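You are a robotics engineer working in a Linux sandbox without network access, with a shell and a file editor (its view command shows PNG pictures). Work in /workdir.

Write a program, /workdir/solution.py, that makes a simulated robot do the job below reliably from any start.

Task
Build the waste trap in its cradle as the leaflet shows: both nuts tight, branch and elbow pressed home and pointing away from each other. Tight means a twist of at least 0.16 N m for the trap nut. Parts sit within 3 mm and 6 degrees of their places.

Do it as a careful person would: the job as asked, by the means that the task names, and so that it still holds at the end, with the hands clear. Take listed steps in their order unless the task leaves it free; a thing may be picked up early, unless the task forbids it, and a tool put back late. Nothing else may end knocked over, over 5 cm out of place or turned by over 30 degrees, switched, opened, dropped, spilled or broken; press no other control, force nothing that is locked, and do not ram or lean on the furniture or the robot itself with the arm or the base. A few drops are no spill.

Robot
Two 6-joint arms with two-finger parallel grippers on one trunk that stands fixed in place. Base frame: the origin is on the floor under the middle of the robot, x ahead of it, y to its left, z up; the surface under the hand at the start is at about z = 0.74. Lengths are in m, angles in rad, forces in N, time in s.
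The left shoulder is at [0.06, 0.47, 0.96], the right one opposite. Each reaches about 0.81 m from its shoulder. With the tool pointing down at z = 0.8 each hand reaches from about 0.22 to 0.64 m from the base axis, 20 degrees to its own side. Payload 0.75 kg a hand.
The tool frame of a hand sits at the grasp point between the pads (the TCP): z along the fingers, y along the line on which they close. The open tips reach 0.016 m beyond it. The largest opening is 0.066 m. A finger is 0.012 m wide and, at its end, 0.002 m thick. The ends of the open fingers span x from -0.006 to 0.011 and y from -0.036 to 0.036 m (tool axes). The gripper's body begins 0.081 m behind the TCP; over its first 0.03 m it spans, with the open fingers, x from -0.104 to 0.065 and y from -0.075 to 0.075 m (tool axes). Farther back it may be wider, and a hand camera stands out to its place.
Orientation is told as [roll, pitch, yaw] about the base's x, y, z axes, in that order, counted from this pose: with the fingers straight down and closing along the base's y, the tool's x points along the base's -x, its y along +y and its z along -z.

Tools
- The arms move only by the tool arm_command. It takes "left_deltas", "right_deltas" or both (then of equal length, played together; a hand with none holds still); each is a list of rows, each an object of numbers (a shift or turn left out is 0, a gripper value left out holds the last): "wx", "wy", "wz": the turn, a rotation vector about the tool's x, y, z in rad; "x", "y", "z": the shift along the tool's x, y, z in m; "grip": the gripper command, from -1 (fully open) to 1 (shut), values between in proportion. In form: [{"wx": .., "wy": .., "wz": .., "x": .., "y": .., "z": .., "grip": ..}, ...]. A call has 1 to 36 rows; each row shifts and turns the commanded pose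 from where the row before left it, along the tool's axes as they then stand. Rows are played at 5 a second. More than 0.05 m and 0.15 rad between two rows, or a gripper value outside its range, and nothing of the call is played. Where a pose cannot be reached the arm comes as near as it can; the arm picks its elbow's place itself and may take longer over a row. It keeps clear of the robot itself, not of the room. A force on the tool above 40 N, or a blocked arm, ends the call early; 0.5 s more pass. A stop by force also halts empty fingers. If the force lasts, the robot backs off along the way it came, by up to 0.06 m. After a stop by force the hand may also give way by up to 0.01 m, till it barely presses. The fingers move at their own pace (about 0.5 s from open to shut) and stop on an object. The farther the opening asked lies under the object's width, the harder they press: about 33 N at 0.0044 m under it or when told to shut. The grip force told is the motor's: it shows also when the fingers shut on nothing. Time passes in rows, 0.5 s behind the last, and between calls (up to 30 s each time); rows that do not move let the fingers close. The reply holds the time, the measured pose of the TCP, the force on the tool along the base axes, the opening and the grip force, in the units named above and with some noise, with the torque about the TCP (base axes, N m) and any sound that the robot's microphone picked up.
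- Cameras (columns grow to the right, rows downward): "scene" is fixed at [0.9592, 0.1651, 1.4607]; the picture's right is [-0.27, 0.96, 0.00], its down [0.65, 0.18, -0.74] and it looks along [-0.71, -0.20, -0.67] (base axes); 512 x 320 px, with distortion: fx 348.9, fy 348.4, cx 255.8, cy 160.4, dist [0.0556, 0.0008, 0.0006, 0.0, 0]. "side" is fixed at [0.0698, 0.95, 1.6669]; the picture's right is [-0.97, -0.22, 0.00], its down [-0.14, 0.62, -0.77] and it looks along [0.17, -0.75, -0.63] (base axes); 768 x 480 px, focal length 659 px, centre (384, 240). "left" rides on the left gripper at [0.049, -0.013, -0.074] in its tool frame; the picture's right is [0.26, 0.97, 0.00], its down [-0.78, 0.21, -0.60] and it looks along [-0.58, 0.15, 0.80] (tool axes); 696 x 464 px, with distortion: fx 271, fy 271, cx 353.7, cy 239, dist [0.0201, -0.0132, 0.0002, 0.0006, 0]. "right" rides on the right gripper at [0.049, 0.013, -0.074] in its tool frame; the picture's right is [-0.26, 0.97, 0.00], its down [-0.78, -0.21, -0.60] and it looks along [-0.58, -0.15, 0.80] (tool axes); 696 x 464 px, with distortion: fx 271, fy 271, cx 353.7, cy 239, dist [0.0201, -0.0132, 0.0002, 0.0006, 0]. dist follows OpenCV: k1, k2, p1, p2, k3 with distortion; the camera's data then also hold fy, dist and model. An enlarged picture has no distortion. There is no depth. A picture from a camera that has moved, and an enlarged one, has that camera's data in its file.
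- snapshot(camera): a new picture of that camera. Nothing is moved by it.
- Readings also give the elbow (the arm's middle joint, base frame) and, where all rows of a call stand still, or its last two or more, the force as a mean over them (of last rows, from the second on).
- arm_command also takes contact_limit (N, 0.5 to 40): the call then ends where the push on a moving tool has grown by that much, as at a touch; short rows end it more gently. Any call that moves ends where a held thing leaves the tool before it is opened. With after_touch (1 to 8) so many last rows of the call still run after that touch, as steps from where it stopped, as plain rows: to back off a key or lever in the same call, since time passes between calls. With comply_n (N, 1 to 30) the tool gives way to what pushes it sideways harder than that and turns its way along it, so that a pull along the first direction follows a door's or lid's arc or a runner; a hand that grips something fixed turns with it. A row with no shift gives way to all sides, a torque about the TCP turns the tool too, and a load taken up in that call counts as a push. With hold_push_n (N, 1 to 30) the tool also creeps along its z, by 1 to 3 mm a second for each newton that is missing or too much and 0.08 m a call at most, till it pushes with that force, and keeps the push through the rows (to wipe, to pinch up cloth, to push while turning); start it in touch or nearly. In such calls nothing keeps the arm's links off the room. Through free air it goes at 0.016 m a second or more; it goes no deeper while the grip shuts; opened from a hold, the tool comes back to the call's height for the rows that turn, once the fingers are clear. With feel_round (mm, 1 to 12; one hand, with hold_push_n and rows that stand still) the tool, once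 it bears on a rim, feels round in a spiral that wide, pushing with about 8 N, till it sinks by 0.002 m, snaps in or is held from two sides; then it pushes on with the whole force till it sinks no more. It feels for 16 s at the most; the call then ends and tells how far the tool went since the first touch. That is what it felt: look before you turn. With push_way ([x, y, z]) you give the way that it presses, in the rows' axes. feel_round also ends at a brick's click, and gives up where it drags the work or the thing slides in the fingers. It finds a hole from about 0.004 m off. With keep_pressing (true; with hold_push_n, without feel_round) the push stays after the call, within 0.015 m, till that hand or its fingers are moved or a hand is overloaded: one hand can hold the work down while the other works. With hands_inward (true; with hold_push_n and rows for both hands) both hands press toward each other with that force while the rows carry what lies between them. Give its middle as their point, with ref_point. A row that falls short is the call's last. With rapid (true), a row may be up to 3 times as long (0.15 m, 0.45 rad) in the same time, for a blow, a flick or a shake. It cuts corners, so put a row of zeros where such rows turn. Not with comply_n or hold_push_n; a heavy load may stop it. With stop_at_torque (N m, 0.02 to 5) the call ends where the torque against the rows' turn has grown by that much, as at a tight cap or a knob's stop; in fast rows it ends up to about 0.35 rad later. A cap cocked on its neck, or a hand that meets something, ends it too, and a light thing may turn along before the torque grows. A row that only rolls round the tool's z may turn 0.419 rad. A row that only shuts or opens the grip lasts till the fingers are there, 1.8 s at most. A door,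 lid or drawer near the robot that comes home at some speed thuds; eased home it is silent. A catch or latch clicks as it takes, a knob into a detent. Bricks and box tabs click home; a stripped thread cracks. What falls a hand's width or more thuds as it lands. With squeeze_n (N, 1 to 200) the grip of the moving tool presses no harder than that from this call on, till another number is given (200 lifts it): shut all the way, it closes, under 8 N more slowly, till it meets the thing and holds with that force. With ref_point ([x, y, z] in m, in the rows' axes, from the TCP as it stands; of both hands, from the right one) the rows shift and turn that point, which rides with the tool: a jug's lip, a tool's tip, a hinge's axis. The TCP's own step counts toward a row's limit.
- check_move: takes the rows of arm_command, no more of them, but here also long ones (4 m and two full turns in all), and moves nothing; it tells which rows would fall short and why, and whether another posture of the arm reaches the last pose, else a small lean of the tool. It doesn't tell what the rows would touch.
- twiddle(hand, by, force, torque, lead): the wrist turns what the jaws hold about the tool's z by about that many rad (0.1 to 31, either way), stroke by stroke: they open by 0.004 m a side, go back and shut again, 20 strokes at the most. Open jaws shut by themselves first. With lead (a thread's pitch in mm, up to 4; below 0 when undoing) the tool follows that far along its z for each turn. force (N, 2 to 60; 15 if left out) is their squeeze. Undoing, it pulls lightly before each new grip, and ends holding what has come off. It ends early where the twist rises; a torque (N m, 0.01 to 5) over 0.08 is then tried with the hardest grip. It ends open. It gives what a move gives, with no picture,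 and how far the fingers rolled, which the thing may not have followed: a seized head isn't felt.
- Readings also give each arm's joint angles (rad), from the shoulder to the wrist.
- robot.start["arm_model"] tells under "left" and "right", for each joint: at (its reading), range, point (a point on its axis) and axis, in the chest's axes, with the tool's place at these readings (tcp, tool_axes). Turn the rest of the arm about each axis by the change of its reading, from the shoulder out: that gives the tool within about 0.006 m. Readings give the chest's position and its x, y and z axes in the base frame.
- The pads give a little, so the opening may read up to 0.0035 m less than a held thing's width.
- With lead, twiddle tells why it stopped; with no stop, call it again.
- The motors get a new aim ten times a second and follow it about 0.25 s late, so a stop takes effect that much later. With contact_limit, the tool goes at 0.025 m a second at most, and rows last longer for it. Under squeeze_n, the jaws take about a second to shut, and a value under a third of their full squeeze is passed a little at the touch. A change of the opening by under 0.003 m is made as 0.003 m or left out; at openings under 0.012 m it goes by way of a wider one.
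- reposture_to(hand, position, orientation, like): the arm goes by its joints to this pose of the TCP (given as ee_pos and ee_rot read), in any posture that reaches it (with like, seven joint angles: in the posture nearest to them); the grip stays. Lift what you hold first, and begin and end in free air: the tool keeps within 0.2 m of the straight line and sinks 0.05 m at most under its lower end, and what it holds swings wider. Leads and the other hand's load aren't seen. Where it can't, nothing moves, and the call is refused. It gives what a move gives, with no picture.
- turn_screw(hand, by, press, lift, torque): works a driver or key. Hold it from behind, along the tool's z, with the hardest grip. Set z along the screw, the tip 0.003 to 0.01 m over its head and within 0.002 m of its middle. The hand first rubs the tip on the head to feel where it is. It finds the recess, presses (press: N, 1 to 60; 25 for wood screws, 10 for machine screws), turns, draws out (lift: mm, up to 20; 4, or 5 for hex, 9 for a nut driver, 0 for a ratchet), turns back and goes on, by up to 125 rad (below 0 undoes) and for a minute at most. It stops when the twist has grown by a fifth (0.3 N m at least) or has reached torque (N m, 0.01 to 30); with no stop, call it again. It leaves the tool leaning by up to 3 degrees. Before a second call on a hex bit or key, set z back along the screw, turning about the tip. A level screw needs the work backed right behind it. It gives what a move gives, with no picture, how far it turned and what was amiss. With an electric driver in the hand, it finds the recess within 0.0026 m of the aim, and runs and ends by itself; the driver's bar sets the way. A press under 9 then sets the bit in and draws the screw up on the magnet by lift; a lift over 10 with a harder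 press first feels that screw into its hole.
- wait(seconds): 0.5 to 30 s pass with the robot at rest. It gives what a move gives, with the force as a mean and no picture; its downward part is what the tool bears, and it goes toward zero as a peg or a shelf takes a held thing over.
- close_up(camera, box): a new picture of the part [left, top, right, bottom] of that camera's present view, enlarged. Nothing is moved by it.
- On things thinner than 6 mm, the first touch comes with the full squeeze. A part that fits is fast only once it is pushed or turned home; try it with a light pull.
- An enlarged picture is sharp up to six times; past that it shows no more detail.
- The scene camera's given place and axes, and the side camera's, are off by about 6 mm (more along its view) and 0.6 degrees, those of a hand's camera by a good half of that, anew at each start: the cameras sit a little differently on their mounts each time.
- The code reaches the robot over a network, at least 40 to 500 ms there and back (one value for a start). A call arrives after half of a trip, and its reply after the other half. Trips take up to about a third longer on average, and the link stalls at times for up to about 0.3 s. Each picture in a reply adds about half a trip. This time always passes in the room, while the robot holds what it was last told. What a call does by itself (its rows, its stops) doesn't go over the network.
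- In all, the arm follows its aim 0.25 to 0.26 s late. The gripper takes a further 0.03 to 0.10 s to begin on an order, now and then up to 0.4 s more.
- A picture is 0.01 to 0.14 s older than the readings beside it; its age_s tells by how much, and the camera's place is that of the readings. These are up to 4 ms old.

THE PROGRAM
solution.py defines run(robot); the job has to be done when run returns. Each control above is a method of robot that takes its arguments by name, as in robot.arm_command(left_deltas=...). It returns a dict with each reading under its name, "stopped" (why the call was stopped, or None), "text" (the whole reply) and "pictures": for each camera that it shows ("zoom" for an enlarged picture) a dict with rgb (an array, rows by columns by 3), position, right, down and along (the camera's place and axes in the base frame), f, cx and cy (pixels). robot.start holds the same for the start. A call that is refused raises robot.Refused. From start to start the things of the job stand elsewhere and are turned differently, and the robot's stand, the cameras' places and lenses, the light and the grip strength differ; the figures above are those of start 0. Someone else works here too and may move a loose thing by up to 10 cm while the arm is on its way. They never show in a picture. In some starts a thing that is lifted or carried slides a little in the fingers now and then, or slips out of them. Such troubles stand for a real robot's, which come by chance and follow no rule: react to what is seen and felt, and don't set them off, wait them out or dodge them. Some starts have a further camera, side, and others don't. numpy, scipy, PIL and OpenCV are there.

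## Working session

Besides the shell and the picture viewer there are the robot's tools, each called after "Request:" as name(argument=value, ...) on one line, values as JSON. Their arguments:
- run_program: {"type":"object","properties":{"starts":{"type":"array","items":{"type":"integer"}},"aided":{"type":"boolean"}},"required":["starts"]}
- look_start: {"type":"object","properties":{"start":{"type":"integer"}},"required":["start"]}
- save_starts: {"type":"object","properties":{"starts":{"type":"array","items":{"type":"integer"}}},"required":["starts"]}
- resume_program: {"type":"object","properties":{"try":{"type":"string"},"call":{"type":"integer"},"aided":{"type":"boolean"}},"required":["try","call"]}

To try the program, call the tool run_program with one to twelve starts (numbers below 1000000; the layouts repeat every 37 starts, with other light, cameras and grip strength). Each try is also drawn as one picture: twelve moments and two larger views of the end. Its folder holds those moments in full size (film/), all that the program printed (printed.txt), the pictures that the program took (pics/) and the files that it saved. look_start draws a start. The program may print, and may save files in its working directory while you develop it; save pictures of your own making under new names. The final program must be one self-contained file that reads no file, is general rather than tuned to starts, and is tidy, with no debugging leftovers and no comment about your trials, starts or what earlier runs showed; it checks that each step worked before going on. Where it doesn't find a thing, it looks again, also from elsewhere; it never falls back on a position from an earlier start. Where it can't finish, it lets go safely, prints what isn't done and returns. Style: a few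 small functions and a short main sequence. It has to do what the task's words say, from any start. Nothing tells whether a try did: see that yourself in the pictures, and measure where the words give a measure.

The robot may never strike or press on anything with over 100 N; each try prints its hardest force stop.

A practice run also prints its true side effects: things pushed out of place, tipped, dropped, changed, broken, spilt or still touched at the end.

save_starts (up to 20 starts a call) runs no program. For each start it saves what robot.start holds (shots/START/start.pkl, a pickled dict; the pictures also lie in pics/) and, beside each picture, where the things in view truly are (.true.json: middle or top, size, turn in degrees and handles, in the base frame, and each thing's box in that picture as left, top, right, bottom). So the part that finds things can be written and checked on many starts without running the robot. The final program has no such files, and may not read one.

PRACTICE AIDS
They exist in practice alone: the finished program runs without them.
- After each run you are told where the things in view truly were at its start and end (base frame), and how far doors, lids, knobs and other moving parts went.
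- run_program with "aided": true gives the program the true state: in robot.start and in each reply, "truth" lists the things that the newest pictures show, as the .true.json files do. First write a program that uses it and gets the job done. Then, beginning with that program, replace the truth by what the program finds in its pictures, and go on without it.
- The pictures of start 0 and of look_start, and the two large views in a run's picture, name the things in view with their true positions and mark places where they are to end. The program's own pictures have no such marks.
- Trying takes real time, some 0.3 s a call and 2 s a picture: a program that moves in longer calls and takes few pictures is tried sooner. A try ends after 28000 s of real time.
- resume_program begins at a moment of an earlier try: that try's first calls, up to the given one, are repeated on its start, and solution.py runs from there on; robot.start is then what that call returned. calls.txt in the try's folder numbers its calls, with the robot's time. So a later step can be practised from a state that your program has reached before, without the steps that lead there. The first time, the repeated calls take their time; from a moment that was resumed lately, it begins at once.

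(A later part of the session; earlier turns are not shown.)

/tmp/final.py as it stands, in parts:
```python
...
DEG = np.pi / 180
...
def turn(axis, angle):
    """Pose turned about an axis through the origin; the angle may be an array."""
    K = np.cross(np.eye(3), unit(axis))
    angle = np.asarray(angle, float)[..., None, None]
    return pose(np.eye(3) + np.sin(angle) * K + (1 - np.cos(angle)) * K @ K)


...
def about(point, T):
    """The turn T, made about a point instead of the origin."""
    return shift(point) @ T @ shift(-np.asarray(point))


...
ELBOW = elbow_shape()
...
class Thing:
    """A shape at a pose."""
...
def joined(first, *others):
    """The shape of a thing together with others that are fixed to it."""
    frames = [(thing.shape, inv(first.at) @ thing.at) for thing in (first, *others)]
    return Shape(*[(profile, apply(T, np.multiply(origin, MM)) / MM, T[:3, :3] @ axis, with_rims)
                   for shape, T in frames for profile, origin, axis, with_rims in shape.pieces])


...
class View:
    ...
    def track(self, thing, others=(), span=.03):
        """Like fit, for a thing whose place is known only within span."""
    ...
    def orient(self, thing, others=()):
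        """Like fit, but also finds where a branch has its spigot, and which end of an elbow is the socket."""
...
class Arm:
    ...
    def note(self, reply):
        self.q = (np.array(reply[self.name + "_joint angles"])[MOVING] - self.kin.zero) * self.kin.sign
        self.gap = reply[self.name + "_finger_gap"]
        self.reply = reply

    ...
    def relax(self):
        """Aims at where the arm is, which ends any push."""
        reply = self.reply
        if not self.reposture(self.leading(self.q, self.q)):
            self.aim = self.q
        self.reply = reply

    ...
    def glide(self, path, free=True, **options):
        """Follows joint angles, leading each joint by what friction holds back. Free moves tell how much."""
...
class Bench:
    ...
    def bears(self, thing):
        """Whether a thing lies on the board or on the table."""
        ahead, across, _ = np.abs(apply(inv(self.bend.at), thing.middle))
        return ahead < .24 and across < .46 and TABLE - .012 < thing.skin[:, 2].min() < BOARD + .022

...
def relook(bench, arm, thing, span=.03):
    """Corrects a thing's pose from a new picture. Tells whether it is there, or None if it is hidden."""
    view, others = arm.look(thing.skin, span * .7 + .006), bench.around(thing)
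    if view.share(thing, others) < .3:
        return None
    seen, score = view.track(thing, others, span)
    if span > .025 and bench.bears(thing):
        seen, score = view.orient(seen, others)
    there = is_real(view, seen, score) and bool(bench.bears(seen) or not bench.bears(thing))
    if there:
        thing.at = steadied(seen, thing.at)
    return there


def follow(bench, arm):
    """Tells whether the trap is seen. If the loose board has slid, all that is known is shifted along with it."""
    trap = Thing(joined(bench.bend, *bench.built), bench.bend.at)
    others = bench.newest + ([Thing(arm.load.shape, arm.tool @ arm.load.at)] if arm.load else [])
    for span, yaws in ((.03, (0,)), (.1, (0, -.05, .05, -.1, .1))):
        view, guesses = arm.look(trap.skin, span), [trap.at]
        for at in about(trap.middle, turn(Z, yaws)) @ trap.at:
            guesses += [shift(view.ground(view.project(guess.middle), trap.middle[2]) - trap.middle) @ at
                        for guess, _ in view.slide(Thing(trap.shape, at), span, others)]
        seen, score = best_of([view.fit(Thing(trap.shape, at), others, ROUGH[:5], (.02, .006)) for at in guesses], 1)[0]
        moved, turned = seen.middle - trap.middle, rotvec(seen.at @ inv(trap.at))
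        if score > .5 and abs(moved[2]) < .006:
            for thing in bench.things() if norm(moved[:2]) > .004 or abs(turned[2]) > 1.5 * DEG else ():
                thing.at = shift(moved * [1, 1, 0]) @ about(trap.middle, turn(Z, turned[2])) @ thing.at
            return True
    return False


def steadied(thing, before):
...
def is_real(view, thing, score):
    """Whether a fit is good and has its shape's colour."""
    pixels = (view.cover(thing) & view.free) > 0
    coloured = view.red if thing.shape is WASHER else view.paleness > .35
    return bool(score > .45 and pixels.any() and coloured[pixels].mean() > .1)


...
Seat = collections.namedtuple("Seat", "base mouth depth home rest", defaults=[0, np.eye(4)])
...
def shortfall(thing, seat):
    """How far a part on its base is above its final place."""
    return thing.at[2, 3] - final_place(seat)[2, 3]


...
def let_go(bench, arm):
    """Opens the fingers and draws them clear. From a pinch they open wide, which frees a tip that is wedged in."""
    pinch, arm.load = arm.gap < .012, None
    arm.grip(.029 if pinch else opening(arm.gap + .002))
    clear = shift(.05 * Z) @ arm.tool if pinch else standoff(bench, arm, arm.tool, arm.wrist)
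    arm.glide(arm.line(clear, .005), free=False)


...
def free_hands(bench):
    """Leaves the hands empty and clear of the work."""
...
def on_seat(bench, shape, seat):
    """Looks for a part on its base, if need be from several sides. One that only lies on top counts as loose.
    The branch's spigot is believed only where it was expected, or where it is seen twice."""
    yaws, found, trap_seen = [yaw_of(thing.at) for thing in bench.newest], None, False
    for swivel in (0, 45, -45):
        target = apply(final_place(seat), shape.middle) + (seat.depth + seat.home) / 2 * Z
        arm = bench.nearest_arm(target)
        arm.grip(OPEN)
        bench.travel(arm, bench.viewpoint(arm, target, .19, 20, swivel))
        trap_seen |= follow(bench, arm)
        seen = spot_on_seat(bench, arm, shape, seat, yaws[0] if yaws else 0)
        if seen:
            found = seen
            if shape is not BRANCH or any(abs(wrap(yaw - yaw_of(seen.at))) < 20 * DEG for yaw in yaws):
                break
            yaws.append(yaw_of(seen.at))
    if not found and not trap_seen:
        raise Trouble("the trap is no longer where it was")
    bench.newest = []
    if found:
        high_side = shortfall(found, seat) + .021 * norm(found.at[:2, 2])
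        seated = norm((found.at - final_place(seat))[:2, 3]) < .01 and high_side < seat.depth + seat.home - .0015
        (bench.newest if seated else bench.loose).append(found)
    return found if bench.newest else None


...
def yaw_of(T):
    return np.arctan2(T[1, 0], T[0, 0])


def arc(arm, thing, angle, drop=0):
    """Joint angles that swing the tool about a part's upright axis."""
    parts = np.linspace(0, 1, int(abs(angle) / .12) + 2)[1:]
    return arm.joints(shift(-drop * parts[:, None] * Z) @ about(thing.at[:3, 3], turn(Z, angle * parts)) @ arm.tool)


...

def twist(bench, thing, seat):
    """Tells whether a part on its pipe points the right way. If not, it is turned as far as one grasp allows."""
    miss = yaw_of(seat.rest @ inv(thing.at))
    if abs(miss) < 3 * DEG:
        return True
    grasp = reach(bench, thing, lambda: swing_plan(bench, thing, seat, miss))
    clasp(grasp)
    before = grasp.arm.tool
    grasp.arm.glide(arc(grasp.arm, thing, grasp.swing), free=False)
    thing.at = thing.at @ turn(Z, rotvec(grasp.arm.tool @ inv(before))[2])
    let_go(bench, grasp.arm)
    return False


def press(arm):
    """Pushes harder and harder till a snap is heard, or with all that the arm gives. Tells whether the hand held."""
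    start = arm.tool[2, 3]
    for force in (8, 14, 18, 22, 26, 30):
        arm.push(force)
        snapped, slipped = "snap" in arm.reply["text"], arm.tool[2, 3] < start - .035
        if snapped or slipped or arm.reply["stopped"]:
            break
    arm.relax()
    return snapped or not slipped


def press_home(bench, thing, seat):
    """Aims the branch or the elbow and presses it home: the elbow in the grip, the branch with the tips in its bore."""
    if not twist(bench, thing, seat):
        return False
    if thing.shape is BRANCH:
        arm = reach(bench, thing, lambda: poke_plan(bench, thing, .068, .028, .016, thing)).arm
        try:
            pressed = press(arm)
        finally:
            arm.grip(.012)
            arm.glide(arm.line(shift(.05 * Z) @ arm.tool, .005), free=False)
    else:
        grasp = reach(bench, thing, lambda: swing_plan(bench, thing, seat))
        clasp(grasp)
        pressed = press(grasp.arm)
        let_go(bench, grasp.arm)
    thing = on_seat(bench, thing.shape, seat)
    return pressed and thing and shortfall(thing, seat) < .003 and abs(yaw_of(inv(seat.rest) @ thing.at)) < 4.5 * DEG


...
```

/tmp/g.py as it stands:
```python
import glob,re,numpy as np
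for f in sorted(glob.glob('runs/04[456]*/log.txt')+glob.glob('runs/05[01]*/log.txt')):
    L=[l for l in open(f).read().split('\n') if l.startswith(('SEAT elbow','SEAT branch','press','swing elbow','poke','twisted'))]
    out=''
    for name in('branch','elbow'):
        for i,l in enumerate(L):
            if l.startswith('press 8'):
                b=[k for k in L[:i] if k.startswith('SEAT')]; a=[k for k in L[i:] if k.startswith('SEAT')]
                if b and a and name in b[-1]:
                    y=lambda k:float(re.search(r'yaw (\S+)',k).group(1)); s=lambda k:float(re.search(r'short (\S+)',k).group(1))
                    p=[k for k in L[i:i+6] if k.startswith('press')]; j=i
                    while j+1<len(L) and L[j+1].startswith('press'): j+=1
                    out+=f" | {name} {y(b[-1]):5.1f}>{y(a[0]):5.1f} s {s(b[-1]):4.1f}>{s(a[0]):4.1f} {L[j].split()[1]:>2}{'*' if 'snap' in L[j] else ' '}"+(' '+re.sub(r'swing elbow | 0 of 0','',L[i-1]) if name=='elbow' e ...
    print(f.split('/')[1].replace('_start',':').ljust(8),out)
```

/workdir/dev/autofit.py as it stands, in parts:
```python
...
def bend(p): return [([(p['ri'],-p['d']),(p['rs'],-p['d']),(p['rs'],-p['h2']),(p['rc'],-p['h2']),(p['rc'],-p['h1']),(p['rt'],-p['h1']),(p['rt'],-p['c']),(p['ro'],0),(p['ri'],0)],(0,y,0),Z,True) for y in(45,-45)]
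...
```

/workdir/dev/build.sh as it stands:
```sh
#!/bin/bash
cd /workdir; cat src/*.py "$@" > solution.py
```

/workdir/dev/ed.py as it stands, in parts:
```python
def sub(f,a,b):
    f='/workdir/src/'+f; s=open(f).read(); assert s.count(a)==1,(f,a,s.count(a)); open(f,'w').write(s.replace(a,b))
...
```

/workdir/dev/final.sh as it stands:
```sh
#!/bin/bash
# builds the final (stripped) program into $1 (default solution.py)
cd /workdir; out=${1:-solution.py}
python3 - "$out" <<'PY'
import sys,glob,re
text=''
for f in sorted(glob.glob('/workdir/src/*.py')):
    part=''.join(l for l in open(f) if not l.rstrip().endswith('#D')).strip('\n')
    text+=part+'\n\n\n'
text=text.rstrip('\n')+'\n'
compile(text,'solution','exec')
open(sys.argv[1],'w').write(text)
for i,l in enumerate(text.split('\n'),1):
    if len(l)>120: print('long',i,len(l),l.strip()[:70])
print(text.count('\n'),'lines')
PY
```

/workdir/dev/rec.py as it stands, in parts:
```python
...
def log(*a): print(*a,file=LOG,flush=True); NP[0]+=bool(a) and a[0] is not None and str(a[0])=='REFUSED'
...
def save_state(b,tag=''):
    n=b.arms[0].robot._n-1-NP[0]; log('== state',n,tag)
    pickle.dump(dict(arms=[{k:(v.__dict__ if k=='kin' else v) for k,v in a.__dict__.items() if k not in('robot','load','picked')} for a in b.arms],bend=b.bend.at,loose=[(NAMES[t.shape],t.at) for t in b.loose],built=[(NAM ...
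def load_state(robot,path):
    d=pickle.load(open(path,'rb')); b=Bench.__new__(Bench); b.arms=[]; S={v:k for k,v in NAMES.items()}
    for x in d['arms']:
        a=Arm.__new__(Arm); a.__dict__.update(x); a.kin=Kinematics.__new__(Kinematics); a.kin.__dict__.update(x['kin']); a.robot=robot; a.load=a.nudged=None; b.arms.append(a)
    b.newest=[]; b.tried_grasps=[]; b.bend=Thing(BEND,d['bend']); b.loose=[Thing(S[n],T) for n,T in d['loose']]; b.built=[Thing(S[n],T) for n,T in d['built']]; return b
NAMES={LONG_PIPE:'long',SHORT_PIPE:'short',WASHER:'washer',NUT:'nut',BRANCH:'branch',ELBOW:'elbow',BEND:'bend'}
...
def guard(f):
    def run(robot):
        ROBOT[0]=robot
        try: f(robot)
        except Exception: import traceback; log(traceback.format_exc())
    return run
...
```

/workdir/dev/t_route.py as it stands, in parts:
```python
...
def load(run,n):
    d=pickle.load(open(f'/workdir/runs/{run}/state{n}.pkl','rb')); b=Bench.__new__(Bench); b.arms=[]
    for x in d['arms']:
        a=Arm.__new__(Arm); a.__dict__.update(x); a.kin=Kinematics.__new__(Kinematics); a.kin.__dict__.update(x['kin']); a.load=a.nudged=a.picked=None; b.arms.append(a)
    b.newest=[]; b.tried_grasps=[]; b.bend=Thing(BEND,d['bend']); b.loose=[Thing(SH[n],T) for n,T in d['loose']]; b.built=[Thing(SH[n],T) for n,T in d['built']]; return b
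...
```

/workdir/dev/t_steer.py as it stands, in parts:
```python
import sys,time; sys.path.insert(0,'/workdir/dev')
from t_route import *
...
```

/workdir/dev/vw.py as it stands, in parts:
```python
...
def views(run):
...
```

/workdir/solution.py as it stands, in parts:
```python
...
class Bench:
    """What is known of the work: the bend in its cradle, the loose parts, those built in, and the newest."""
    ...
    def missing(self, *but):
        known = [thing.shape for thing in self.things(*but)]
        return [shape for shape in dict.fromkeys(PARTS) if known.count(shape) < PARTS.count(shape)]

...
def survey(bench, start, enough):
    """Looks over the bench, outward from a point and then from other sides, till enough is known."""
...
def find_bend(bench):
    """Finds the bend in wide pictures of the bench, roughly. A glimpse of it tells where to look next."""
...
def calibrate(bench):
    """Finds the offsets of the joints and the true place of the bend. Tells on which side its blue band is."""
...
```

```bash
cd /workdir; cat > /tmp/e.py <<'E'
import sys; sys.path.insert(0,'/workdir/dev')
from ed import *
F='/workdir/src/60_finding.py'; H='/workdir/src/80_handling.py'
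sub(F,'''    seen, score = view.track(thing, others, span)
    if span > .025 and bench.bears(thing):
        seen, score = view.orient(seen, others)
    there = is_real(view, seen, score) and bool(bench.bears(seen) or not bench.bears(thing))
''','''    lies = bench.bears(thing)
    seen, score = view.track(thing, others, span if lies else .012)
    if span > .025 and lies:
        seen, score = view.orient(seen, others)
    there = is_real(view, seen, score) and bool(bench.bears(seen) if lies else norm(seen.middle - thing.middle) < .015)
''')
sub(F,'''    """Tells whether the trap is seen. If the loose board has slid, all that is known is shifted along with it."""
    trap = Thing(joined(bench.bend, *bench.built), bench.bend.at)
''','''    """Tells whether the trap is seen. If the loose board has clearly slid, all that is known is shifted with it.
    Past a load, too little of the trap shows to seek it far."""
    trap, glimpsed = Thing(joined(bench.bend, *bench.built), bench.bend.at), False
''')
sub(F,'''    for span, yaws in ((.03, (0,)), (.1, (0, -.05, .05, -.1, .1))):
''','''    for span, yaws in [(.03, [0]), (.1, [0, -.05, .05, -.1, .1])][:1 if arm.load else 2]:
''')
sub(F,'''        if score > .5 and abs(moved[2]) < .006:
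''','''        if score > .6 and abs(moved[2]) < .008:
''')
sub(F,'''about(trap.middle, turn(Z, turned[2])) @ thing.at
            return True
    return False
''','''about(trap.middle, turn(Z, turned[2])) @ thing.at
            return True
        glimpsed |= bool(score > .33 and norm(moved) < .012)
    return glimpsed
''')
sub(H,"[:2, 3]) < .01 and high_side","[:2, 3]) < .02 and high_side")
sub(H,'''def twist(bench, thing, seat):
    """Tells whether a part on its pipe points the right way. If not, it is turned as far as one grasp allows."""
    miss = yaw_of(seat.rest @ inv(thing.at))
''','''def misaim(thing, seat):
    """The turn about its pipe that a part lacks."""
    return yaw_of(seat.rest @ inv(thing.at))


def twist(bench, thing, seat):
    """Tells whether a part on its pipe points the right way. If not, it is turned as far as one grasp allows."""
    miss = misaim(thing, seat)
''')
sub(H,'''def press(arm):
''','''def aim_in_grip(bench, arm, thing, seat):
    """Tells whether a gripped part points the right way, after turning back what the grip itself has turned."""
    for _ in range(4):
        relook(bench, arm, thing, .012)
        miss = misaim(thing, seat)
        log('IN GRIP %.1f' % (miss / DEG))  #D
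        if abs(miss) < 2.5 * DEG:
            return True
        arm.glide(arc(arm, thing, miss), free=False)
        thing.at = thing.at @ turn(Z, miss)
    return False


def press(arm):
''')
sub(H,"        pressed = press(grasp.arm)\n","        pressed = aim_in_grip(bench, grasp.arm, thing, seat) and press(grasp.arm)\n")
sub(H,"shortfall(thing, seat) < .003 and abs(yaw_of(inv(seat.rest) @ thing.at)) < 4.5 * DEG","shortfall(thing, seat) < .003 and abs(misaim(thing, seat)) < 5.5 * DEG")
E
python3 /tmp/e.py; dev/final.sh /tmp/final.py; python3 dev/lint.py /tmp/final.py; cat dev/x_res.py; cat dev/g.py; grep -n "^6[01][0-9] \|^62[0-9] " runs/051_start202/calls.txt | head -30
```

```text
1714 lines
unused top ['run']
long function lower 30

def run(robot):
    robot_t = robot.start['t']
    if robot_t < 600:
        bench = load_state(robot, '/workdir/runs/046_start133/state206.pkl')
        for a in bench.arms: a.note(robot.start); a.relax(); a.picked = None
        gone = min((t for t in bench.loose if t.shape is WASHER), key=lambda t: 0); bench.loose.remove(gone)
        shape, seat, finish = WASHER, Seat(bench.built[1], .072 * Z, .042), shove
    else:
        bench = load_state(robot, '/workdir/runs/046_start143/state647.pkl')
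        for a in bench.arms: a.note(robot.start); a.relax(); a.picked = None
        bench.loose = []
        shape, finish = ELBOW, press_home
        seat = Seat(bench.built[1], .072 * Z, .012, .008, turn(Z, -np.pi / 2 - .085))
    on_seat(bench, shape, seat)
    if shape is ELBOW: comb(bench, shape)
    try:
        install(bench, shape, seat, finish)
    finally:
        free_hands(bench)
run = guard(run)
run = guard(run)
600:600 907.6 s arm_command
601:601 908.6 s arm_command
602:602 910.1 s reposture_to
603:603 912.9 s reposture_to
604:604 913.9 s reposture_to
605:605 914.0 s close_up
606:606 914.7 s close_up
607:607 928.7 s arm_command
608:608 930.4 s reposture_to
609:609 930.4 s close_up
610:610 933.4 s arm_command
611:611 933.5 s close_up
612:612 935.3 s arm_command
613:613 935.4 s close_up
614:614 936.5 s arm_command
615:615 936.6 s close_up
616:616 937.7 s arm_command
617:617 937.8 s close_up
618:618 939.2 s arm_command
619:619 942.2 s arm_command
620:620 945.2 s arm_command
621:621 948.2 s arm_command
622:622 949.0 s reposture_to
623:623 950.2 s arm_command
624:624 954.4 s arm_command
625:625 955.4 s arm_command
626:626 956.8 s reposture_to
627:627 956.9 s close_up
628:628 957.8 s close_up
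629:629 976.1 s arm_commandTraceback (most recent call last):
  File "/tmp/e.py", line 4, in <module>
    sub(F,'''    seen, score = view.track(thing, others, span)
    ~~~^^^^^^^^^^^^^^^^^^^^^^^^^^^^^^^^^^^^^^^^^^^^^^^^^^^^^^^
        if span > .025 and bench.bears(thing):
        ^^^^^^^^^^^^^^^^^^^^^^^^^^^^^^^^^^^^^^
    ...<6 lines>...
        there = is_real(view, seen, score) and bool(bench.bears(seen) if lies else norm(seen.middle - thing.middle) < .015)
        ^^^^^^^^^^^^^^^^^^^^^^^^^^^^^^^^^^^^^^^^^^^^^^^^^^^^^^^^^^^^^^^^^^^^^^^^^^^^^^^^^^^^^^^^^^^^^^^^^^^^^^^^^^^^^^^^^^^
    ''')
    ^^^^
  File "/workdir/dev/ed.py", line 2, in sub
    f='/workdir/src/'+f; s=open(f).read(); assert s.count(a)==1,(f,a,s.count(a)); open(f,'w').write(s.replace(a,b))
                           ~~~~^^^
FileNotFoundError: [Errno 2] No such file or directory: '/workdir/src//workdir/src/60_finding.py'
```

```bash
cd /workdir; sed -i "s|F='/workdir/src/60_finding.py'; H='/workdir/src/80_handling.py'|F='60_finding.py'; H='80_handling.py'|" /tmp/e.py; python3 /tmp/e.py; dev/final.sh /tmp/final.py; python3 dev/lint.py /tmp/final.py
cat > /tmp/h.py <<'E'
import sys; sys.path.insert(0,'/workdir/dev')
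from t_route import *
V=views('051_start202'); v,(el,),_=V(617); pickle.dump(el.at,open('/workdir/dev/el617.pkl','wb'))
E
python3 /tmp/h.py
cat > dev/x_aim.py <<'E'

def run(robot):
    bench = load_state(robot, '/workdir/runs/051_start202/state566.pkl')
    for a in bench.arms: a.note(robot.start); a.relax(); a.picked = None
    bench.loose = []
    thing = Thing(ELBOW, pickle.load(open('/workdir/dev/el617.pkl', 'rb'))); bench.newest = [thing]
    seat = Seat(bench.built[1], .072 * Z, .012, .008, turn(Z, yaw_of(bench.bend.at) - np.pi / 2))
    arm = bench.arms[1]
    try:
        pressed = aim_in_grip(bench, arm, thing, seat) and press(arm)
        relook(bench, arm, thing, .012); log('after', pressed, misaim(thing, seat) / DEG)
        let_go(bench, arm)
        on_seat(bench, ELBOW, seat)
    finally:
        free_hands(bench)
run = guard(run)
E
dev/build.sh dev/rec.py dev/x_aim.py
```

```text
1734 lines
unused top ['run']
long function lower 30
```

Request:
resume_program(try="051_start202", call=618)

```text
start 202: the program ran to its end; ended at 993 s after 19 calls; force stops 0; side effects: none; picture: runs/052_start202/film.png
truly, at the start (base frame, m): long pipe middle [0.293, 0.28, 0.81], turned 135.0 degrees; sealing washer middle [0.29, 0.2, 0.771], turned -90.0 degrees; short pipe middle [0.356, -0.142, 0.794], turned -11.0 degrees; sealing washer middle [0.29, -0.1, 0.771], turned -90.0 degrees; trap nut middle [0.507, 0.041, 0.769], turned -10.0 degrees; appliance branch middle [0.472, 0.314, 0.777], turned -91.0 degrees; trap nut middle [0.225, -0.203, 0.769], turned 41.0 degrees; outlet elbow middle [0.298, 0.097, 0.782], turned -118.0 degrees; trap bend middle [0.4, 0.05, 0.811], turned -90.0 degrees; waste trap board middle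 [0.36, 0.05, 0.782], turned -90.0 degrees; leaflet middle [0.679, 0.002, 0.873], turned -83.0 degrees
truly, at the end (base frame, m): long pipe middle [0.4, 0.096, 0.885], turned 130.0 degrees; sealing washer middle [0.399, 0.096, 0.866], turned -86.0 degrees; short pipe middle [0.4, 0.006, 0.869], turned 44.0 degrees; sealing washer middle [0.4, 0.006, 0.866], turned 163.0 degrees; trap nut middle [0.4, 0.096, 0.863], turned -44.0 degrees; appliance branch middle [0.4, 0.112, 0.95], turned -91.0 degrees; trap nut middle [0.4, 0.006, 0.863], turned -73.0 degrees; outlet elbow middle [0.4, -0.004, 0.92], turned -90.0 degrees
```

```bash
cd /workdir; cut -c1-200 runs/052_start202/log.txt; dev/final.sh
```

```text
relook elbow True 0.59 [-4.74  0.97  1.51] [388.51  -0.38 922.72]
   # 3 relook
IN GRIP 3.4
relook elbow True 0.62 [ 0.37 -0.64 -1.1 ] [389.43  -1.03 921.46]
   # 5 relook
IN GRIP -0.3
press 8 t 947.8 tcp [397.03   6.27 928.27] lead [  3.  -6. -23.  -9.  27.   8.] F [7.3, 7.4, 13.3] M [-0.26, 0.34, 0.09] gap 0.0437 31.9 
press 14 t 950.8 tcp [397.18   6.68 928.91] lead [  3.  -0. -33. -11.  39.  11.] F [7.5, 7.2, 18.5] M [-0.5, 0.5, 0.13] gap 0.0437 31.9 
press 18 t 953.8 tcp [397.75   5.89 927.38] lead [  5.   7. -52. -14.  57.  18.] F [4.5, 3.2, 24.5] M [-0.51, 0.63, 0.17] gap 0.0437 30.7  heard: snap
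relook elbow True 0.57 [ 4.59  2.82 -1.76] [394.02   1.79 919.69]
   # 10 relook
after True -0.7963747645527578
clear [-0.66  0.39 -9.19]
FOLLOW 0.69 [ 0.4   0.01 -0.04] [-0.06 -0.15  0.21]
   # 15 follow
SEAT elbow 0.73 [1.03 0.78] short -1.2 [0.08 0.06] yaw -0.1 share 1.00
   # 16 seat
clear [ 0.05  0.16 -4.58]
1734 lines
```

```bash
cd /workdir; cp -r src dev/src_053; grep -c "#D" solution.py; grep -n "open(\|pickle\|log(\|draw(" solution.py | grep -v "np.log"; python3 dev/lint.py solution.py
```

```text
0
unused top ['run']
long function lower 30
```

Request:
run_program(starts=[233,239,241,237,246,248,232,238,240,244,247,253])

```text
start 233: the program ran to its end; ended at 1633 s after 1042 calls; force stops 0; side effects: none; picture: runs/053_start233/film.png
truly, at the start (base frame, m): long pipe middle [0.211, 0.26, 0.81], turned 68.0 degrees; sealing washer middle [0.29, 0.25, 0.771], turned -90.0 degrees; short pipe middle [0.396, -0.127, 0.794], turned 76.0 degrees; sealing washer middle [0.29, -0.05, 0.771], turned -90.0 degrees; trap nut middle [0.341, 0.386, 0.769], turned -99.0 degrees; appliance branch middle [0.247, 0.089, 0.777], turned 127.0 degrees; trap nut middle [0.481, -0.161, 0.769], turned -135.0 degrees; outlet elbow middle [0.519, 0.093, 0.782], turned 100.0 degrees; trap bend middle [0.4, 0.1, 0.811], turned -90.0 degrees; waste trap board middle [0.36, 0.1, 0.782], turned -90.0 degrees; leaflet middle [0.688, 0.18, 0.873], turned -81.0 degrees
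truly, at the end (base frame, m): long pipe middle [0.4, 0.145, 0.885], turned 70.0 degrees; sealing washer middle [0.4, 0.144, 0.866], turned 162.0 degrees; short pipe middle [0.4, 0.055, 0.869], turned 47.0 degrees; sealing washer middle [0.4, 0.054, 0.866], turned -93.0 degrees; trap nut middle [0.4, 0.144, 0.863], turned -117.0 degrees; appliance branch middle [0.4, 0.161, 0.95], turned -90.0 degrees; trap nut middle [0.4, 0.054, 0.863], turned -101.0 degrees; outlet elbow middle [0.4, 0.044, 0.92], turned -90.0 degrees

start 239: the program ran to its end; ended at 1129 s after 637 calls; force stops 0; side effects: none; picture: runs/053_start239/film.png
truly, at the start (base frame, m): long pipe middle [0.293, 0.28, 0.81], turned 135.0 degrees; sealing washer middle [0.29, 0.2, 0.771], turned -90.0 degrees; short pipe middle [0.356, -0.142, 0.794], turned -11.0 degrees; sealing washer middle [0.29, -0.1, 0.771], turned -90.0 degrees; trap nut middle [0.507, 0.041, 0.769], turned -10.0 degrees; appliance branch middle [0.472, 0.314, 0.777], turned -91.0 degrees; trap nut middle [0.225, -0.203, 0.769], turned 41.0 degrees; outlet elbow middle [0.298, 0.097, 0.782], turned -118.0 degrees; trap bend middle [0.4, 0.05, 0.811], turned -90.0 degrees; waste trap board middle [0.36, 0.05, 0.782], turned -90.0 degrees; leaflet middle [0.679, 0.002, 0.873], turned -82.0 degrees
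truly, at the end (base frame, m): long pipe middle [0.399, 0.096, 0.885], turned 153.0 degrees; sealing washer middle [0.399, 0.095, 0.866], turned -93.0 degrees; short pipe middle [0.401, 0.006, 0.869], turned -136.0 degrees; sealing washer middle [0.4, 0.005, 0.866], turned -86.0 degrees; trap nut middle [0.4, 0.096, 0.863], turned -49.0 degrees; appliance branch middle [0.4, 0.112, 0.95], turned -91.0 degrees; trap nut middle [0.4, 0.006, 0.863], turned -83.0 degrees; outlet elbow middle [0.4, -0.004, 0.92], turned -91.0 degrees

start 241: the program ran to its end; ended at 1156 s after 666 calls; force stops 0; side effects: none; picture: runs/053_start241/film.png
truly, at the start (base frame, m): long pipe middle [0.28, -0.011, 0.81], turned 69.0 degrees; sealing washer middle [0.29, 0.15, 0.771], turned -90.0 degrees; short pipe middle [0.209, -0.074, 0.794], turned -84.0 degrees; sealing washer middle [0.29, -0.15, 0.771], turned -90.0 degrees; trap nut middle [0.378, 0.312, 0.769], turned 31.0 degrees; appliance branch middle [0.477, 0.299, 0.777], turned 81.0 degrees; trap nut middle [0.235, -0.298, 0.769], turned 65.0 degrees; outlet elbow middle [0.524, -0.18, 0.782], turned 62.0 degrees; trap bend middle [0.4, 0.0, 0.811], turned -90.0 degrees; waste trap board middle [0.36, 0.0, 0.782], turned -90.0 degrees
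truly, at the end (base frame, m): long pipe middle [0.399, 0.046, 0.885], turned -111.0 degrees; sealing washer middle [0.399, 0.045, 0.866], turned 2.0 degrees; short pipe middle [0.4, -0.044, 0.869], turned -102.0 degrees; sealing washer middle [0.399, -0.044, 0.866], turned -88.0 degrees; trap nut middle [0.4, 0.046, 0.863], turned 54.0 degrees; appliance branch middle [0.4, 0.062, 0.95], turned -91.0 degrees; trap nut middle [0.4, -0.044, 0.863], turned -27.0 degrees; outlet elbow middle [0.399, -0.054, 0.92], turned -92.0 degrees

start 237: the program ran to its end; ended at 1745 s after 843 calls; force stops 0; side effects: none; picture: runs/053_start237/film.png
truly, at the start (base frame, m): long pipe middle [0.31, 0.016, 0.81], turned 113.0 degrees; sealing washer middle [0.39, 0.1, 0.771], turned -90.0 degrees; short pipe middle [0.554, -0.357, 0.794], turned 52.0 degrees; sealing washer middle [0.39, -0.2, 0.771], turned -90.0 degrees; trap nut middle [0.369, 0.278, 0.769], turned 90.0 degrees; appliance branch middle [0.606, 0.238, 0.777], turned -135.0 degrees; trap nut middle [0.409, -0.097, 0.769], turned -116.0 degrees; outlet elbow middle [0.587, -0.171, 0.782], turned 15.0 degrees; trap bend middle [0.5, -0.05, 0.811], turned -90.0 degrees; waste trap board middle [0.46, -0.05, 0.782], turned -90.0 degrees
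truly, at the end (base frame, m): long pipe middle [0.499, -0.004, 0.885], turned -158.0 degrees; sealing washer middle [0.5, -0.004, 0.866], turned -158.0 degrees; short pipe middle [0.5, -0.094, 0.869], turned 6.0 degrees; sealing washer middle [0.5, -0.094, 0.866], turned 161.0 degrees; trap nut middle [0.5, -0.094, 0.863], turned -159.0 degrees; appliance branch middle [0.5, 0.012, 0.95], turned -90.0 degrees; trap nut middle [0.5, -0.004, 0.863], turned -160.0 degrees; outlet elbow middle [0.5, -0.104, 0.92], turned -90.0 degrees

start 246: the program ran to its end; ended at 1089 s after 682 calls; force stops 0; side effects: none; picture: runs/053_start246/film.png
truly, at the start (base frame, m): long pipe middle [0.373, 0.17, 0.81], turned -70.0 degrees; sealing washer middle [0.29, 0.15, 0.771], turned -90.0 degrees; short pipe middle [0.499, -0.244, 0.794], turned 142.0 degrees; sealing washer middle [0.29, -0.15, 0.771], turned -90.0 degrees; trap nut middle [0.497, 0.145, 0.769], turned -15.0 degrees; appliance branch middle [0.532, 0.302, 0.772], turned -176.0 degrees; trap nut middle [0.36, -0.344, 0.769], turned 50.0 degrees; outlet elbow middle [0.262, 0.019, 0.782], turned 148.0 degrees; trap bend middle [0.4, 0.0, 0.811], turned -90.0 degrees; waste trap board middle [0.36, 0.0, 0.782], turned -90.0 degrees; leaflet middle [0.667, -0.011, 0.873], turned -95.0 degrees
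truly, at the end (base frame, m): long pipe middle [0.4, 0.045, 0.885], turned -74.0 degrees; sealing washer middle [0.401, 0.045, 0.866], turned 41.0 degrees; short pipe middle [0.401, -0.044, 0.869], turned 180.0 degrees; sealing washer middle [0.401, -0.045, 0.866], turned -91.0 degrees; trap nut middle [0.401, 0.046, 0.863], turned -35.0 degrees; appliance branch middle [0.4, 0.062, 0.95], turned -90.0 degrees; trap nut middle [0.4, -0.044, 0.863], turned 121.0 degrees; outlet elbow middle [0.4, -0.054, 0.92], turned -91.0 degrees

start 248: the program ran to its end; ended at 1182 s after 648 calls; force stops 0; side effects: none; picture: runs/053_start248/film.png
truly, at the start (base frame, m): long pipe middle [0.329, 0.124, 0.81], turned 45.0 degrees; sealing washer middle [0.29, 0.2, 0.771], turned -90.0 degrees; short pipe middle [0.231, 0.057, 0.794], turned -60.0 degrees; sealing washer middle [0.29, -0.1, 0.771], turned -90.0 degrees; trap nut middle [0.503, 0.087, 0.769], turned -85.0 degrees; appliance branch middle [0.309, 0.355, 0.777], turned 17.0 degrees; trap nut middle [0.289, -0.024, 0.769], turned -127.0 degrees; outlet elbow middle [0.425, -0.347, 0.762], turned -68.0 degrees; trap bend middle [0.4, 0.05, 0.811], turned -90.0 degrees; waste trap board middle [0.36, 0.05, 0.782], turned -90.0 degrees; leaflet middle [0.668, 0.06, 0.873], turned -87.0 degrees
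truly, at the end (base frame, m): long pipe middle [0.399, 0.096, 0.885], turned 43.0 degrees; sealing washer middle [0.4, 0.096, 0.866], turned -92.0 degrees; short pipe middle [0.4, 0.006, 0.869], turned 4.0 degrees; sealing washer middle [0.4, 0.006, 0.866], turned 158.0 degrees; trap nut middle [0.4, 0.096, 0.863], turned -6.0 degrees; appliance branch middle [0.4, 0.112, 0.95], turned -92.0 degrees; trap nut middle [0.4, 0.006, 0.863], turned -161.0 degrees; outlet elbow middle [0.4, -0.004, 0.92], turned -90.0 degrees

start 232: the program ran to its end; ended at 1148 s after 721 calls; force stops 0; side effects: none; picture: runs/053_start232/film.png
truly, at the start (base frame, m): long pipe middle [0.589, 0.224, 0.81], turned -64.0 degrees; sealing washer middle [0.39, 0.2, 0.771], turned -90.0 degrees; short pipe middle [0.617, -0.243, 0.794], turned -145.0 degrees; sealing washer middle [0.39, -0.1, 0.771], turned -90.0 degrees; trap nut middle [0.308, 0.212, 0.769], turned -98.0 degrees; appliance branch middle [0.372, 0.414, 0.769], turned 14.0 degrees; trap nut middle [0.324, -0.281, 0.769], turned -41.0 degrees; outlet elbow middle [0.36, -0.218, 0.782], turned -21.0 degrees; trap bend middle [0.5, 0.05, 0.811], turned -90.0 degrees; waste trap board middle [0.46, 0.05, 0.782], turned -90.0 degrees
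truly, at the end (base frame, m): long pipe middle [0.5, 0.096, 0.885], turned -1.0 degrees; sealing washer middle [0.5, 0.095, 0.866], turned -23.0 degrees; short pipe middle [0.501, 0.006, 0.869], turned -130.0 degrees; sealing washer middle [0.501, 0.006, 0.866], turned -60.0 degrees; trap nut middle [0.5, 0.096, 0.863], turned -180.0 degrees; appliance branch middle [0.5, 0.112, 0.95], turned -90.0 degrees; trap nut middle [0.5, 0.006, 0.863], turned -109.0 degrees; outlet elbow middle [0.5, -0.004, 0.92], turned -91.0 degrees

start 238: the program ran to its end; ended at 1393 s after 698 calls; force stops 0; side effects: none; picture: runs/053_start238/film.png
truly, at the start (base frame, m): long pipe middle [0.397, 0.278, 0.81], turned -8.0 degrees; sealing washer middle [0.34, 0.15, 0.771], turned -90.0 degrees; short pipe middle [0.411, -0.181, 0.794], turned 130.0 degrees; sealing washer middle [0.34, -0.15, 0.771], turned -90.0 degrees; trap nut middle [0.265, 0.051, 0.769], turned -46.0 degrees; appliance branch middle [0.517, 0.233, 0.777], turned 59.0 degrees; trap nut middle [0.516, -0.365, 0.763], turned -159.0 degrees; outlet elbow middle [0.552, -0.3, 0.782], turned 31.0 degrees; trap bend middle [0.45, 0.0, 0.811], turned -90.0 degrees; waste trap board middle [0.41, 0.0, 0.782], turned -90.0 degrees
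truly, at the end (base frame, m): long pipe middle [0.45, 0.045, 0.885], turned -42.0 degrees; sealing washer middle [0.45, 0.045, 0.866], turned -71.0 degrees; short pipe middle [0.451, -0.044, 0.869], turned 8.0 degrees; sealing washer middle [0.451, -0.045, 0.866], turned -39.0 degrees; trap nut middle [0.45, 0.045, 0.863], turned -148.0 degrees; appliance branch middle [0.45, 0.062, 0.95], turned -90.0 degrees; trap nut middle [0.45, -0.045, 0.863], turned -27.0 degrees; outlet elbow middle [0.451, -0.055, 0.92], turned -90.0 degrees

start 240: the program ran to its end; ended at 1294 s after 754 calls; force stops 0; side effects: none; picture: runs/053_start240/film.png
truly, at the start (base frame, m): long pipe middle [0.228, 0.054, 0.81], turned 172.0 degrees; sealing washer middle [0.29, 0.3, 0.771], turned -90.0 degrees; short pipe middle [0.377, 0.012, 0.794], turned 61.0 degrees; sealing washer middle [0.29, 0.0, 0.771], turned -90.0 degrees; trap nut middle [0.502, 0.159, 0.769], turned 162.0 degrees; appliance branch middle [0.47, 0.459, 0.777], turned 153.0 degrees; trap nut middle [0.253, -0.105, 0.769], turned -105.0 degrees; outlet elbow middle [0.238, 0.148, 0.782], turned -53.0 degrees; trap bend middle [0.4, 0.15, 0.811], turned -90.0 degrees; waste trap board middle [0.36, 0.15, 0.782], turned -90.0 degrees
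truly, at the end (base frame, m): long pipe middle [0.4, 0.194, 0.885], turned 162.0 degrees; sealing washer middle [0.4, 0.194, 0.866], turned -12.0 degrees; short pipe middle [0.4, 0.104, 0.869], turned 140.0 degrees; sealing washer middle [0.4, 0.104, 0.866], turned -69.0 degrees; trap nut middle [0.4, 0.194, 0.863], turned 158.0 degrees; appliance branch middle [0.401, 0.211, 0.95], turned -91.0 degrees; trap nut middle [0.4, 0.104, 0.863], turned 30.0 degrees; outlet elbow middle [0.4, 0.094, 0.92], turned -90.0 degrees; trap bend middle [0.4, 0.149, 0.811], turned -90.0 degrees

start 244: the program ran to its end; ended at 1280 s after 623 calls; force stops 0; side effects: none; picture: runs/053_start244/film.png
truly, at the start (base frame, m): long pipe middle [0.488, 0.181, 0.81], turned 57.0 degrees; sealing washer middle [0.29, 0.1, 0.771], turned -90.0 degrees; short pipe middle [0.504, -0.074, 0.794], turned 24.0 degrees; sealing washer middle [0.29, -0.2, 0.771], turned -90.0 degrees; trap nut middle [0.392, 0.095, 0.769], turned 101.0 degrees; appliance branch middle [0.376, 0.244, 0.777], turned 78.0 degrees; trap nut middle [0.24, -0.287, 0.769], turned -12.0 degrees; outlet elbow middle [0.242, -0.063, 0.782], turned -173.0 degrees; trap bend middle [0.4, -0.05, 0.811], turned -90.0 degrees; waste trap board middle [0.36, -0.05, 0.782], turned -90.0 degrees
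truly, at the end (base frame, m): long pipe middle [0.4, -0.004, 0.885], turned -62.0 degrees; sealing washer middle [0.4, -0.005, 0.866], turned -39.0 degrees; short pipe middle [0.4, -0.094, 0.869], turned 95.0 degrees; sealing washer middle [0.4, -0.094, 0.866], turned -112.0 degrees; trap nut middle [0.401, -0.005, 0.863], turned 94.0 degrees; appliance branch middle [0.401, 0.012, 0.95], turned -90.0 degrees; trap nut middle [0.4, -0.095, 0.863], turned -104.0 degrees; outlet elbow middle [0.4, -0.105, 0.92], turned -92.0 degrees

start 247: the program ran to its end; ended at 1070 s after 568 calls; force stops 0; side effects: none; picture: runs/053_start247/film.png
truly, at the start (base frame, m): long pipe middle [0.653, 0.174, 0.81], turned 147.0 degrees; sealing washer middle [0.44, 0.2, 0.771], turned -90.0 degrees; short pipe middle [0.395, -0.231, 0.794], turned 40.0 degrees; sealing washer middle [0.44, -0.1, 0.771], turned -90.0 degrees; trap nut middle [0.431, 0.334, 0.769], turned 165.0 degrees; appliance branch middle [0.525, 0.367, 0.777], turned -53.0 degrees; trap nut middle [0.42, 0.04, 0.769], turned 179.0 degrees; outlet elbow middle [0.528, -0.233, 0.781], turned 101.0 degrees; trap bend middle [0.55, 0.05, 0.811], turned -90.0 degrees; waste trap board middle [0.51, 0.05, 0.782], turned -90.0 degrees
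truly, at the end (base frame, m): long pipe middle [0.653, 0.174, 0.81], turned 147.0 degrees; sealing washer middle [0.44, 0.2, 0.771], turned -90.0 degrees; short pipe middle [0.395, -0.231, 0.794], turned 40.0 degrees; sealing washer middle [0.44, -0.1, 0.771], turned -90.0 degrees; trap nut middle [0.431, 0.334, 0.769], turned 165.0 degrees; appliance branch middle [0.525, 0.367, 0.777], turned -53.0 degrees; trap nut middle [0.42, 0.04, 0.769], turned 179.0 degrees; outlet elbow middle [0.528, -0.233, 0.781], turned 101.0 degrees
Not done: long pipe (it is nowhere to be seen), short pipe, first washer, second washer, first nut, second nut, branch, elbow

start 253: the program ran to its end; ended at 1291 s after 785 calls; force stops 0; side effects: none; picture: runs/053_start253/film.png
truly, at the start (base frame, m): long pipe middle [0.463, 0.313, 0.81], turned 159.0 degrees; sealing washer middle [0.34, 0.25, 0.771], turned -90.0 degrees; short pipe middle [0.283, 0.183, 0.794], turned 172.0 degrees; sealing washer middle [0.34, -0.05, 0.771], turned -90.0 degrees; trap nut middle [0.258, 0.114, 0.769], turned -83.0 degrees; appliance branch middle [0.543, 0.13, 0.777], turned -11.0 degrees; trap nut middle [0.375, -0.264, 0.764], turned -55.0 degrees; outlet elbow middle [0.47, -0.21, 0.781], turned 177.0 degrees; trap bend middle [0.45, 0.1, 0.811], turned -90.0 degrees; waste trap board middle [0.41, 0.1, 0.782], turned -90.0 degrees
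truly, at the end (base frame, m): long pipe middle [0.449, 0.145, 0.885], turned 158.0 degrees; sealing washer middle [0.45, 0.145, 0.866], turned 156.0 degrees; short pipe middle [0.45, 0.056, 0.869], turned 19.0 degrees; sealing washer middle [0.45, 0.056, 0.866], turned -103.0 degrees; trap nut middle [0.45, 0.146, 0.863], turned 101.0 degrees; appliance branch middle [0.45, 0.162, 0.95], turned -91.0 degrees; trap nut middle [0.45, 0.056, 0.863], turned -33.0 degrees; outlet elbow middle [0.45, 0.046, 0.92], turned -89.0 degrees
```

```bash
cd /workdir; ls runs/053_start247/pics | wc -l; ls runs/053_start247/pics | head -100 | tr '\n' ' '; head -120 runs/053_start247/calls.txt | awk '{printf "%s:%s:%s ",$1,$2,substr($4,1,3)}'; cat runs/053_start247/printed.txt
```

```text
536
000_left.json 000_left.png 000_right.json 000_right.png 000_scene.json 000_scene.png 000_side.json 000_side.png 003_zoom.json 003_zoom.png 004_zoom.json 004_zoom.png 007_zoom.json 007_zoom.png 008_zoom.json 008_zoom.png 010_zoom.json 010_zoom.png 012_zoom.json 012_zoom.png 014_zoom.json 014_zoom.png 015_zoom.json 015_zoom.png 018_zoom.json 018_zoom.png 019_zoom.json 019_zoom.png 021_zoom.json 021_zoom.png 022_zoom.json 022_zoom.png 025_zoom.json 025_zoom.png 026_zoom.json 026_zoom.png 030_zoom.json 030_zoom.png 031_zoom.json 031_zoom.png 034_zoom.json 034_zoom.png 035_zoom.json 035_zoom.png 037_zoom.json 037_zoom.png 038_zoom.json 038_zoom.png 041_zoom.json 041_zoom.png 042_zoom.json 042_zoom.png 044_zoom.json 044_zoom.png 046_zoom.json 046_zoom.png 048_zoom.json 048_zoom.png 049_zoom.json 049_zoom.png 054_zoom.json 054_zoom.png 055_zoom.json 055_zoom.png 057_zoom.json 057_zoom.png 061_zoom.json 061_zoom.png 064_zoom.json 064_zoom.png 065_zoom.json 065_zoom.png 066_zoom.json 066_zoom.png 070_zoom.json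 070_zoom.png 073_zoom.json 073_zoom.png 075_zoom.json 075_zoom.png 076_zoom.json 076_zoom.png 078_zoom.json 078_zoom.png 082_zoom.json 082_zoom.png 085_zoom.json 085_zoom.png 086_zoom.json 086_zoom.png 088_zoom.json 088_zoom.png 091_zoom.json 091_zoom.png 096_zoom.json 096_zoom.png 099_zoom.json 099_zoom.png 100_zoom.json 100_zoom.png 1:2.4:rep 2:4.0:rep 3:4.4:clo 4:5.6:clo 5:7.4:rep 6:7.8:clo 7:8.2:clo 8:10.6:rep 9:10.9:clo 10:11.3:clo 11:14.9:rep 12:15.2:clo 13:15.6:clo 14:19.6:rep 15:19.9:clo 16:20.3:clo 17:24.0:rep 18:24.2:clo 19:24.7:clo 20:27.3:rep 21:27.6:clo 22:28.0:clo 23:31.3:rep 24:33.5:rep 25:33.8:clo 26:34.3:clo 27:36.6:rep 28:37.0:clo 29:37.4:clo 30:40.6:rep 31:40.9:clo 32:41.4:clo 33:45.8:rep 34:46.1:clo 35:46.6:clo 36:50.7:rep 37:51.0:clo 38:51.6:clo 39:54.8:rep 40:55.1:clo 41:55.5:clo 42:58.8:arm 43:61.1:rep 44:63.2:rep 45:63.5:clo 46:64.0:clo 47:65.0:clo 48:67.9:arm 49:69.7:rep 50:70.0:clo 51:71.5:arm 52:73.0:rep 53:73.3:clo 54:74.0:clo 55:74.6:clo 56:86.5:arm 57:88.0:rep 58:88.3:clo 59:89.8:arm 60:91.5:rep 61:91.8:clo 62:92.3:clo 63:110.8:clo 64:113.6:clo 65:132.6:arm 66:134.0:rep 67:134.3:clo 68:135.9:arm 69:137.9:rep 70:138.2:clo 71:139.8:clo 72:140.4:clo 73:142.0:arm 74:143.4:rep 75:143.6:clo 76:145.2:arm 77:147.2:rep 78:149.4:rep 79:149.7:clo 80:151.3:arm 81:152.5:rep 82:152.8:clo 83:153.3:clo 84:160.0:arm 85:161.3:rep 86:161.6:clo 87:162.6:clo 88:163.2:clo 89:164.8:arm 90:166.8:rep 91:167.0:clo 92:167.7:clo 93:192.2:clo 94:196.7:arm 95:198.5:rep 96:198.9:clo 97:200.3:clo 98:201.8:arm 99:204.2:rep 100:204.4:clo 101:206.0:arm 102:208.5:rep 103:210.8:rep 104:211.1:clo 105:212.1:clo 106:213.6:arm 107:215.2:rep 108:215.5:clo 109:217.1:arm 110:218.5:rep 111:220.2:rep 112:221.4:rep 113:221.7:clo 114:222.5:clo 115:224.1:arm 116:225.7:rep 117:225.9:clo 118:226.8:clo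 119:228.3:arm 120:230.0:rep Not done: long pipe (it is nowhere to be seen), short pipe, first washer, second washer, first nut, second nut, branch, elbow
```

View /workdir/runs/053_start247/film.png

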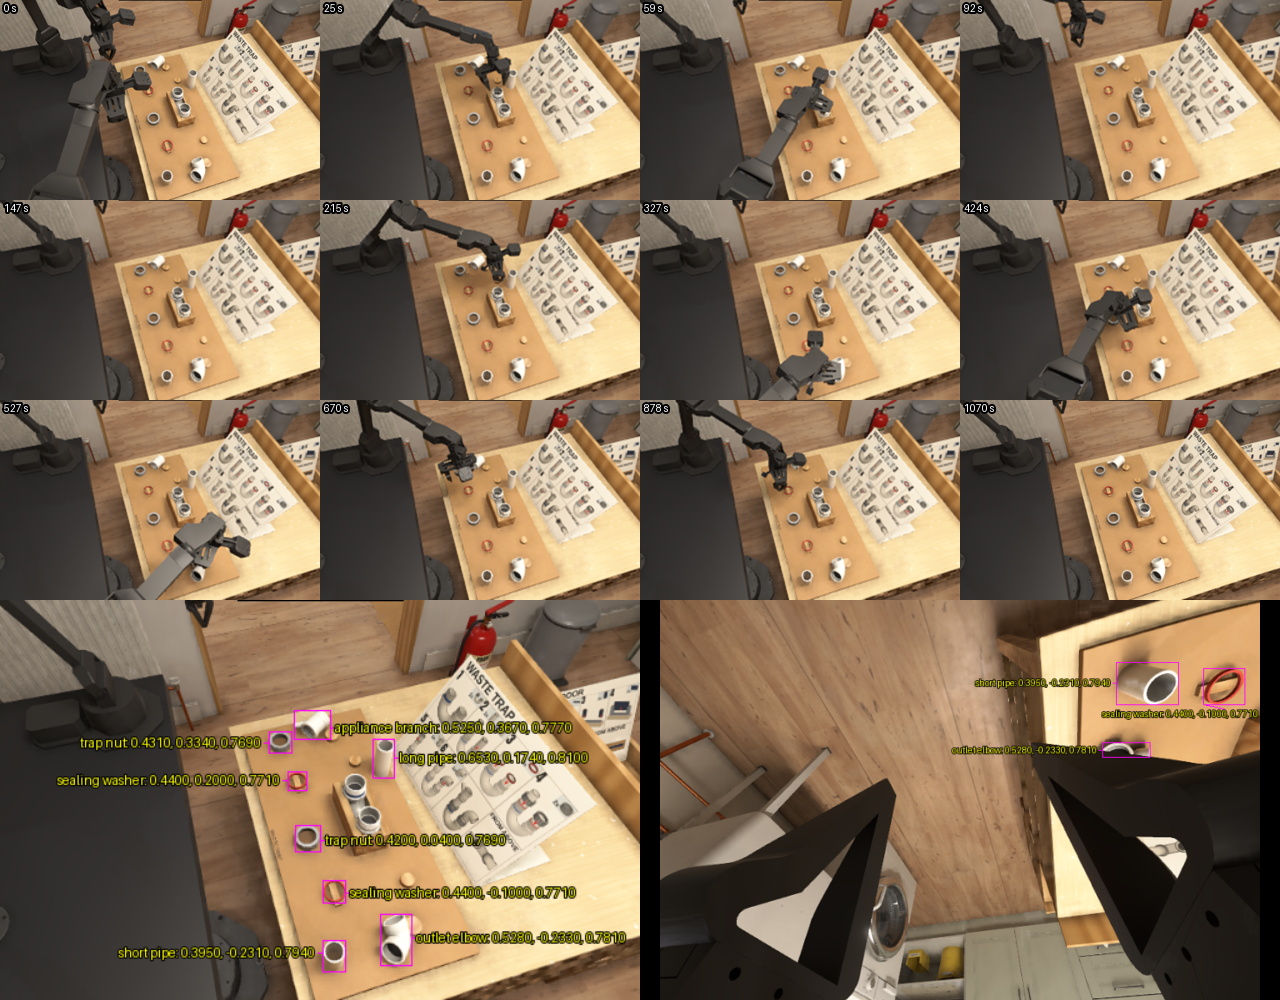

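```bash
cd /workdir; cp solution.py dev/final_053.py; cat > dev/x_survey.py <<'E'

def run(robot):
    bench = Bench(robot)
    find_bend(bench)
    calibrate(bench)
    survey(bench, bench.bend.middle, lambda: not bench.missing())
    save_state(bench, 'calibrated')
    print('missing', [NAMES[s] for s in bench.missing()])
run = guard(run)
E
dev/build.sh dev/rec.py dev/x_survey.py
```

```text
(no output)
```

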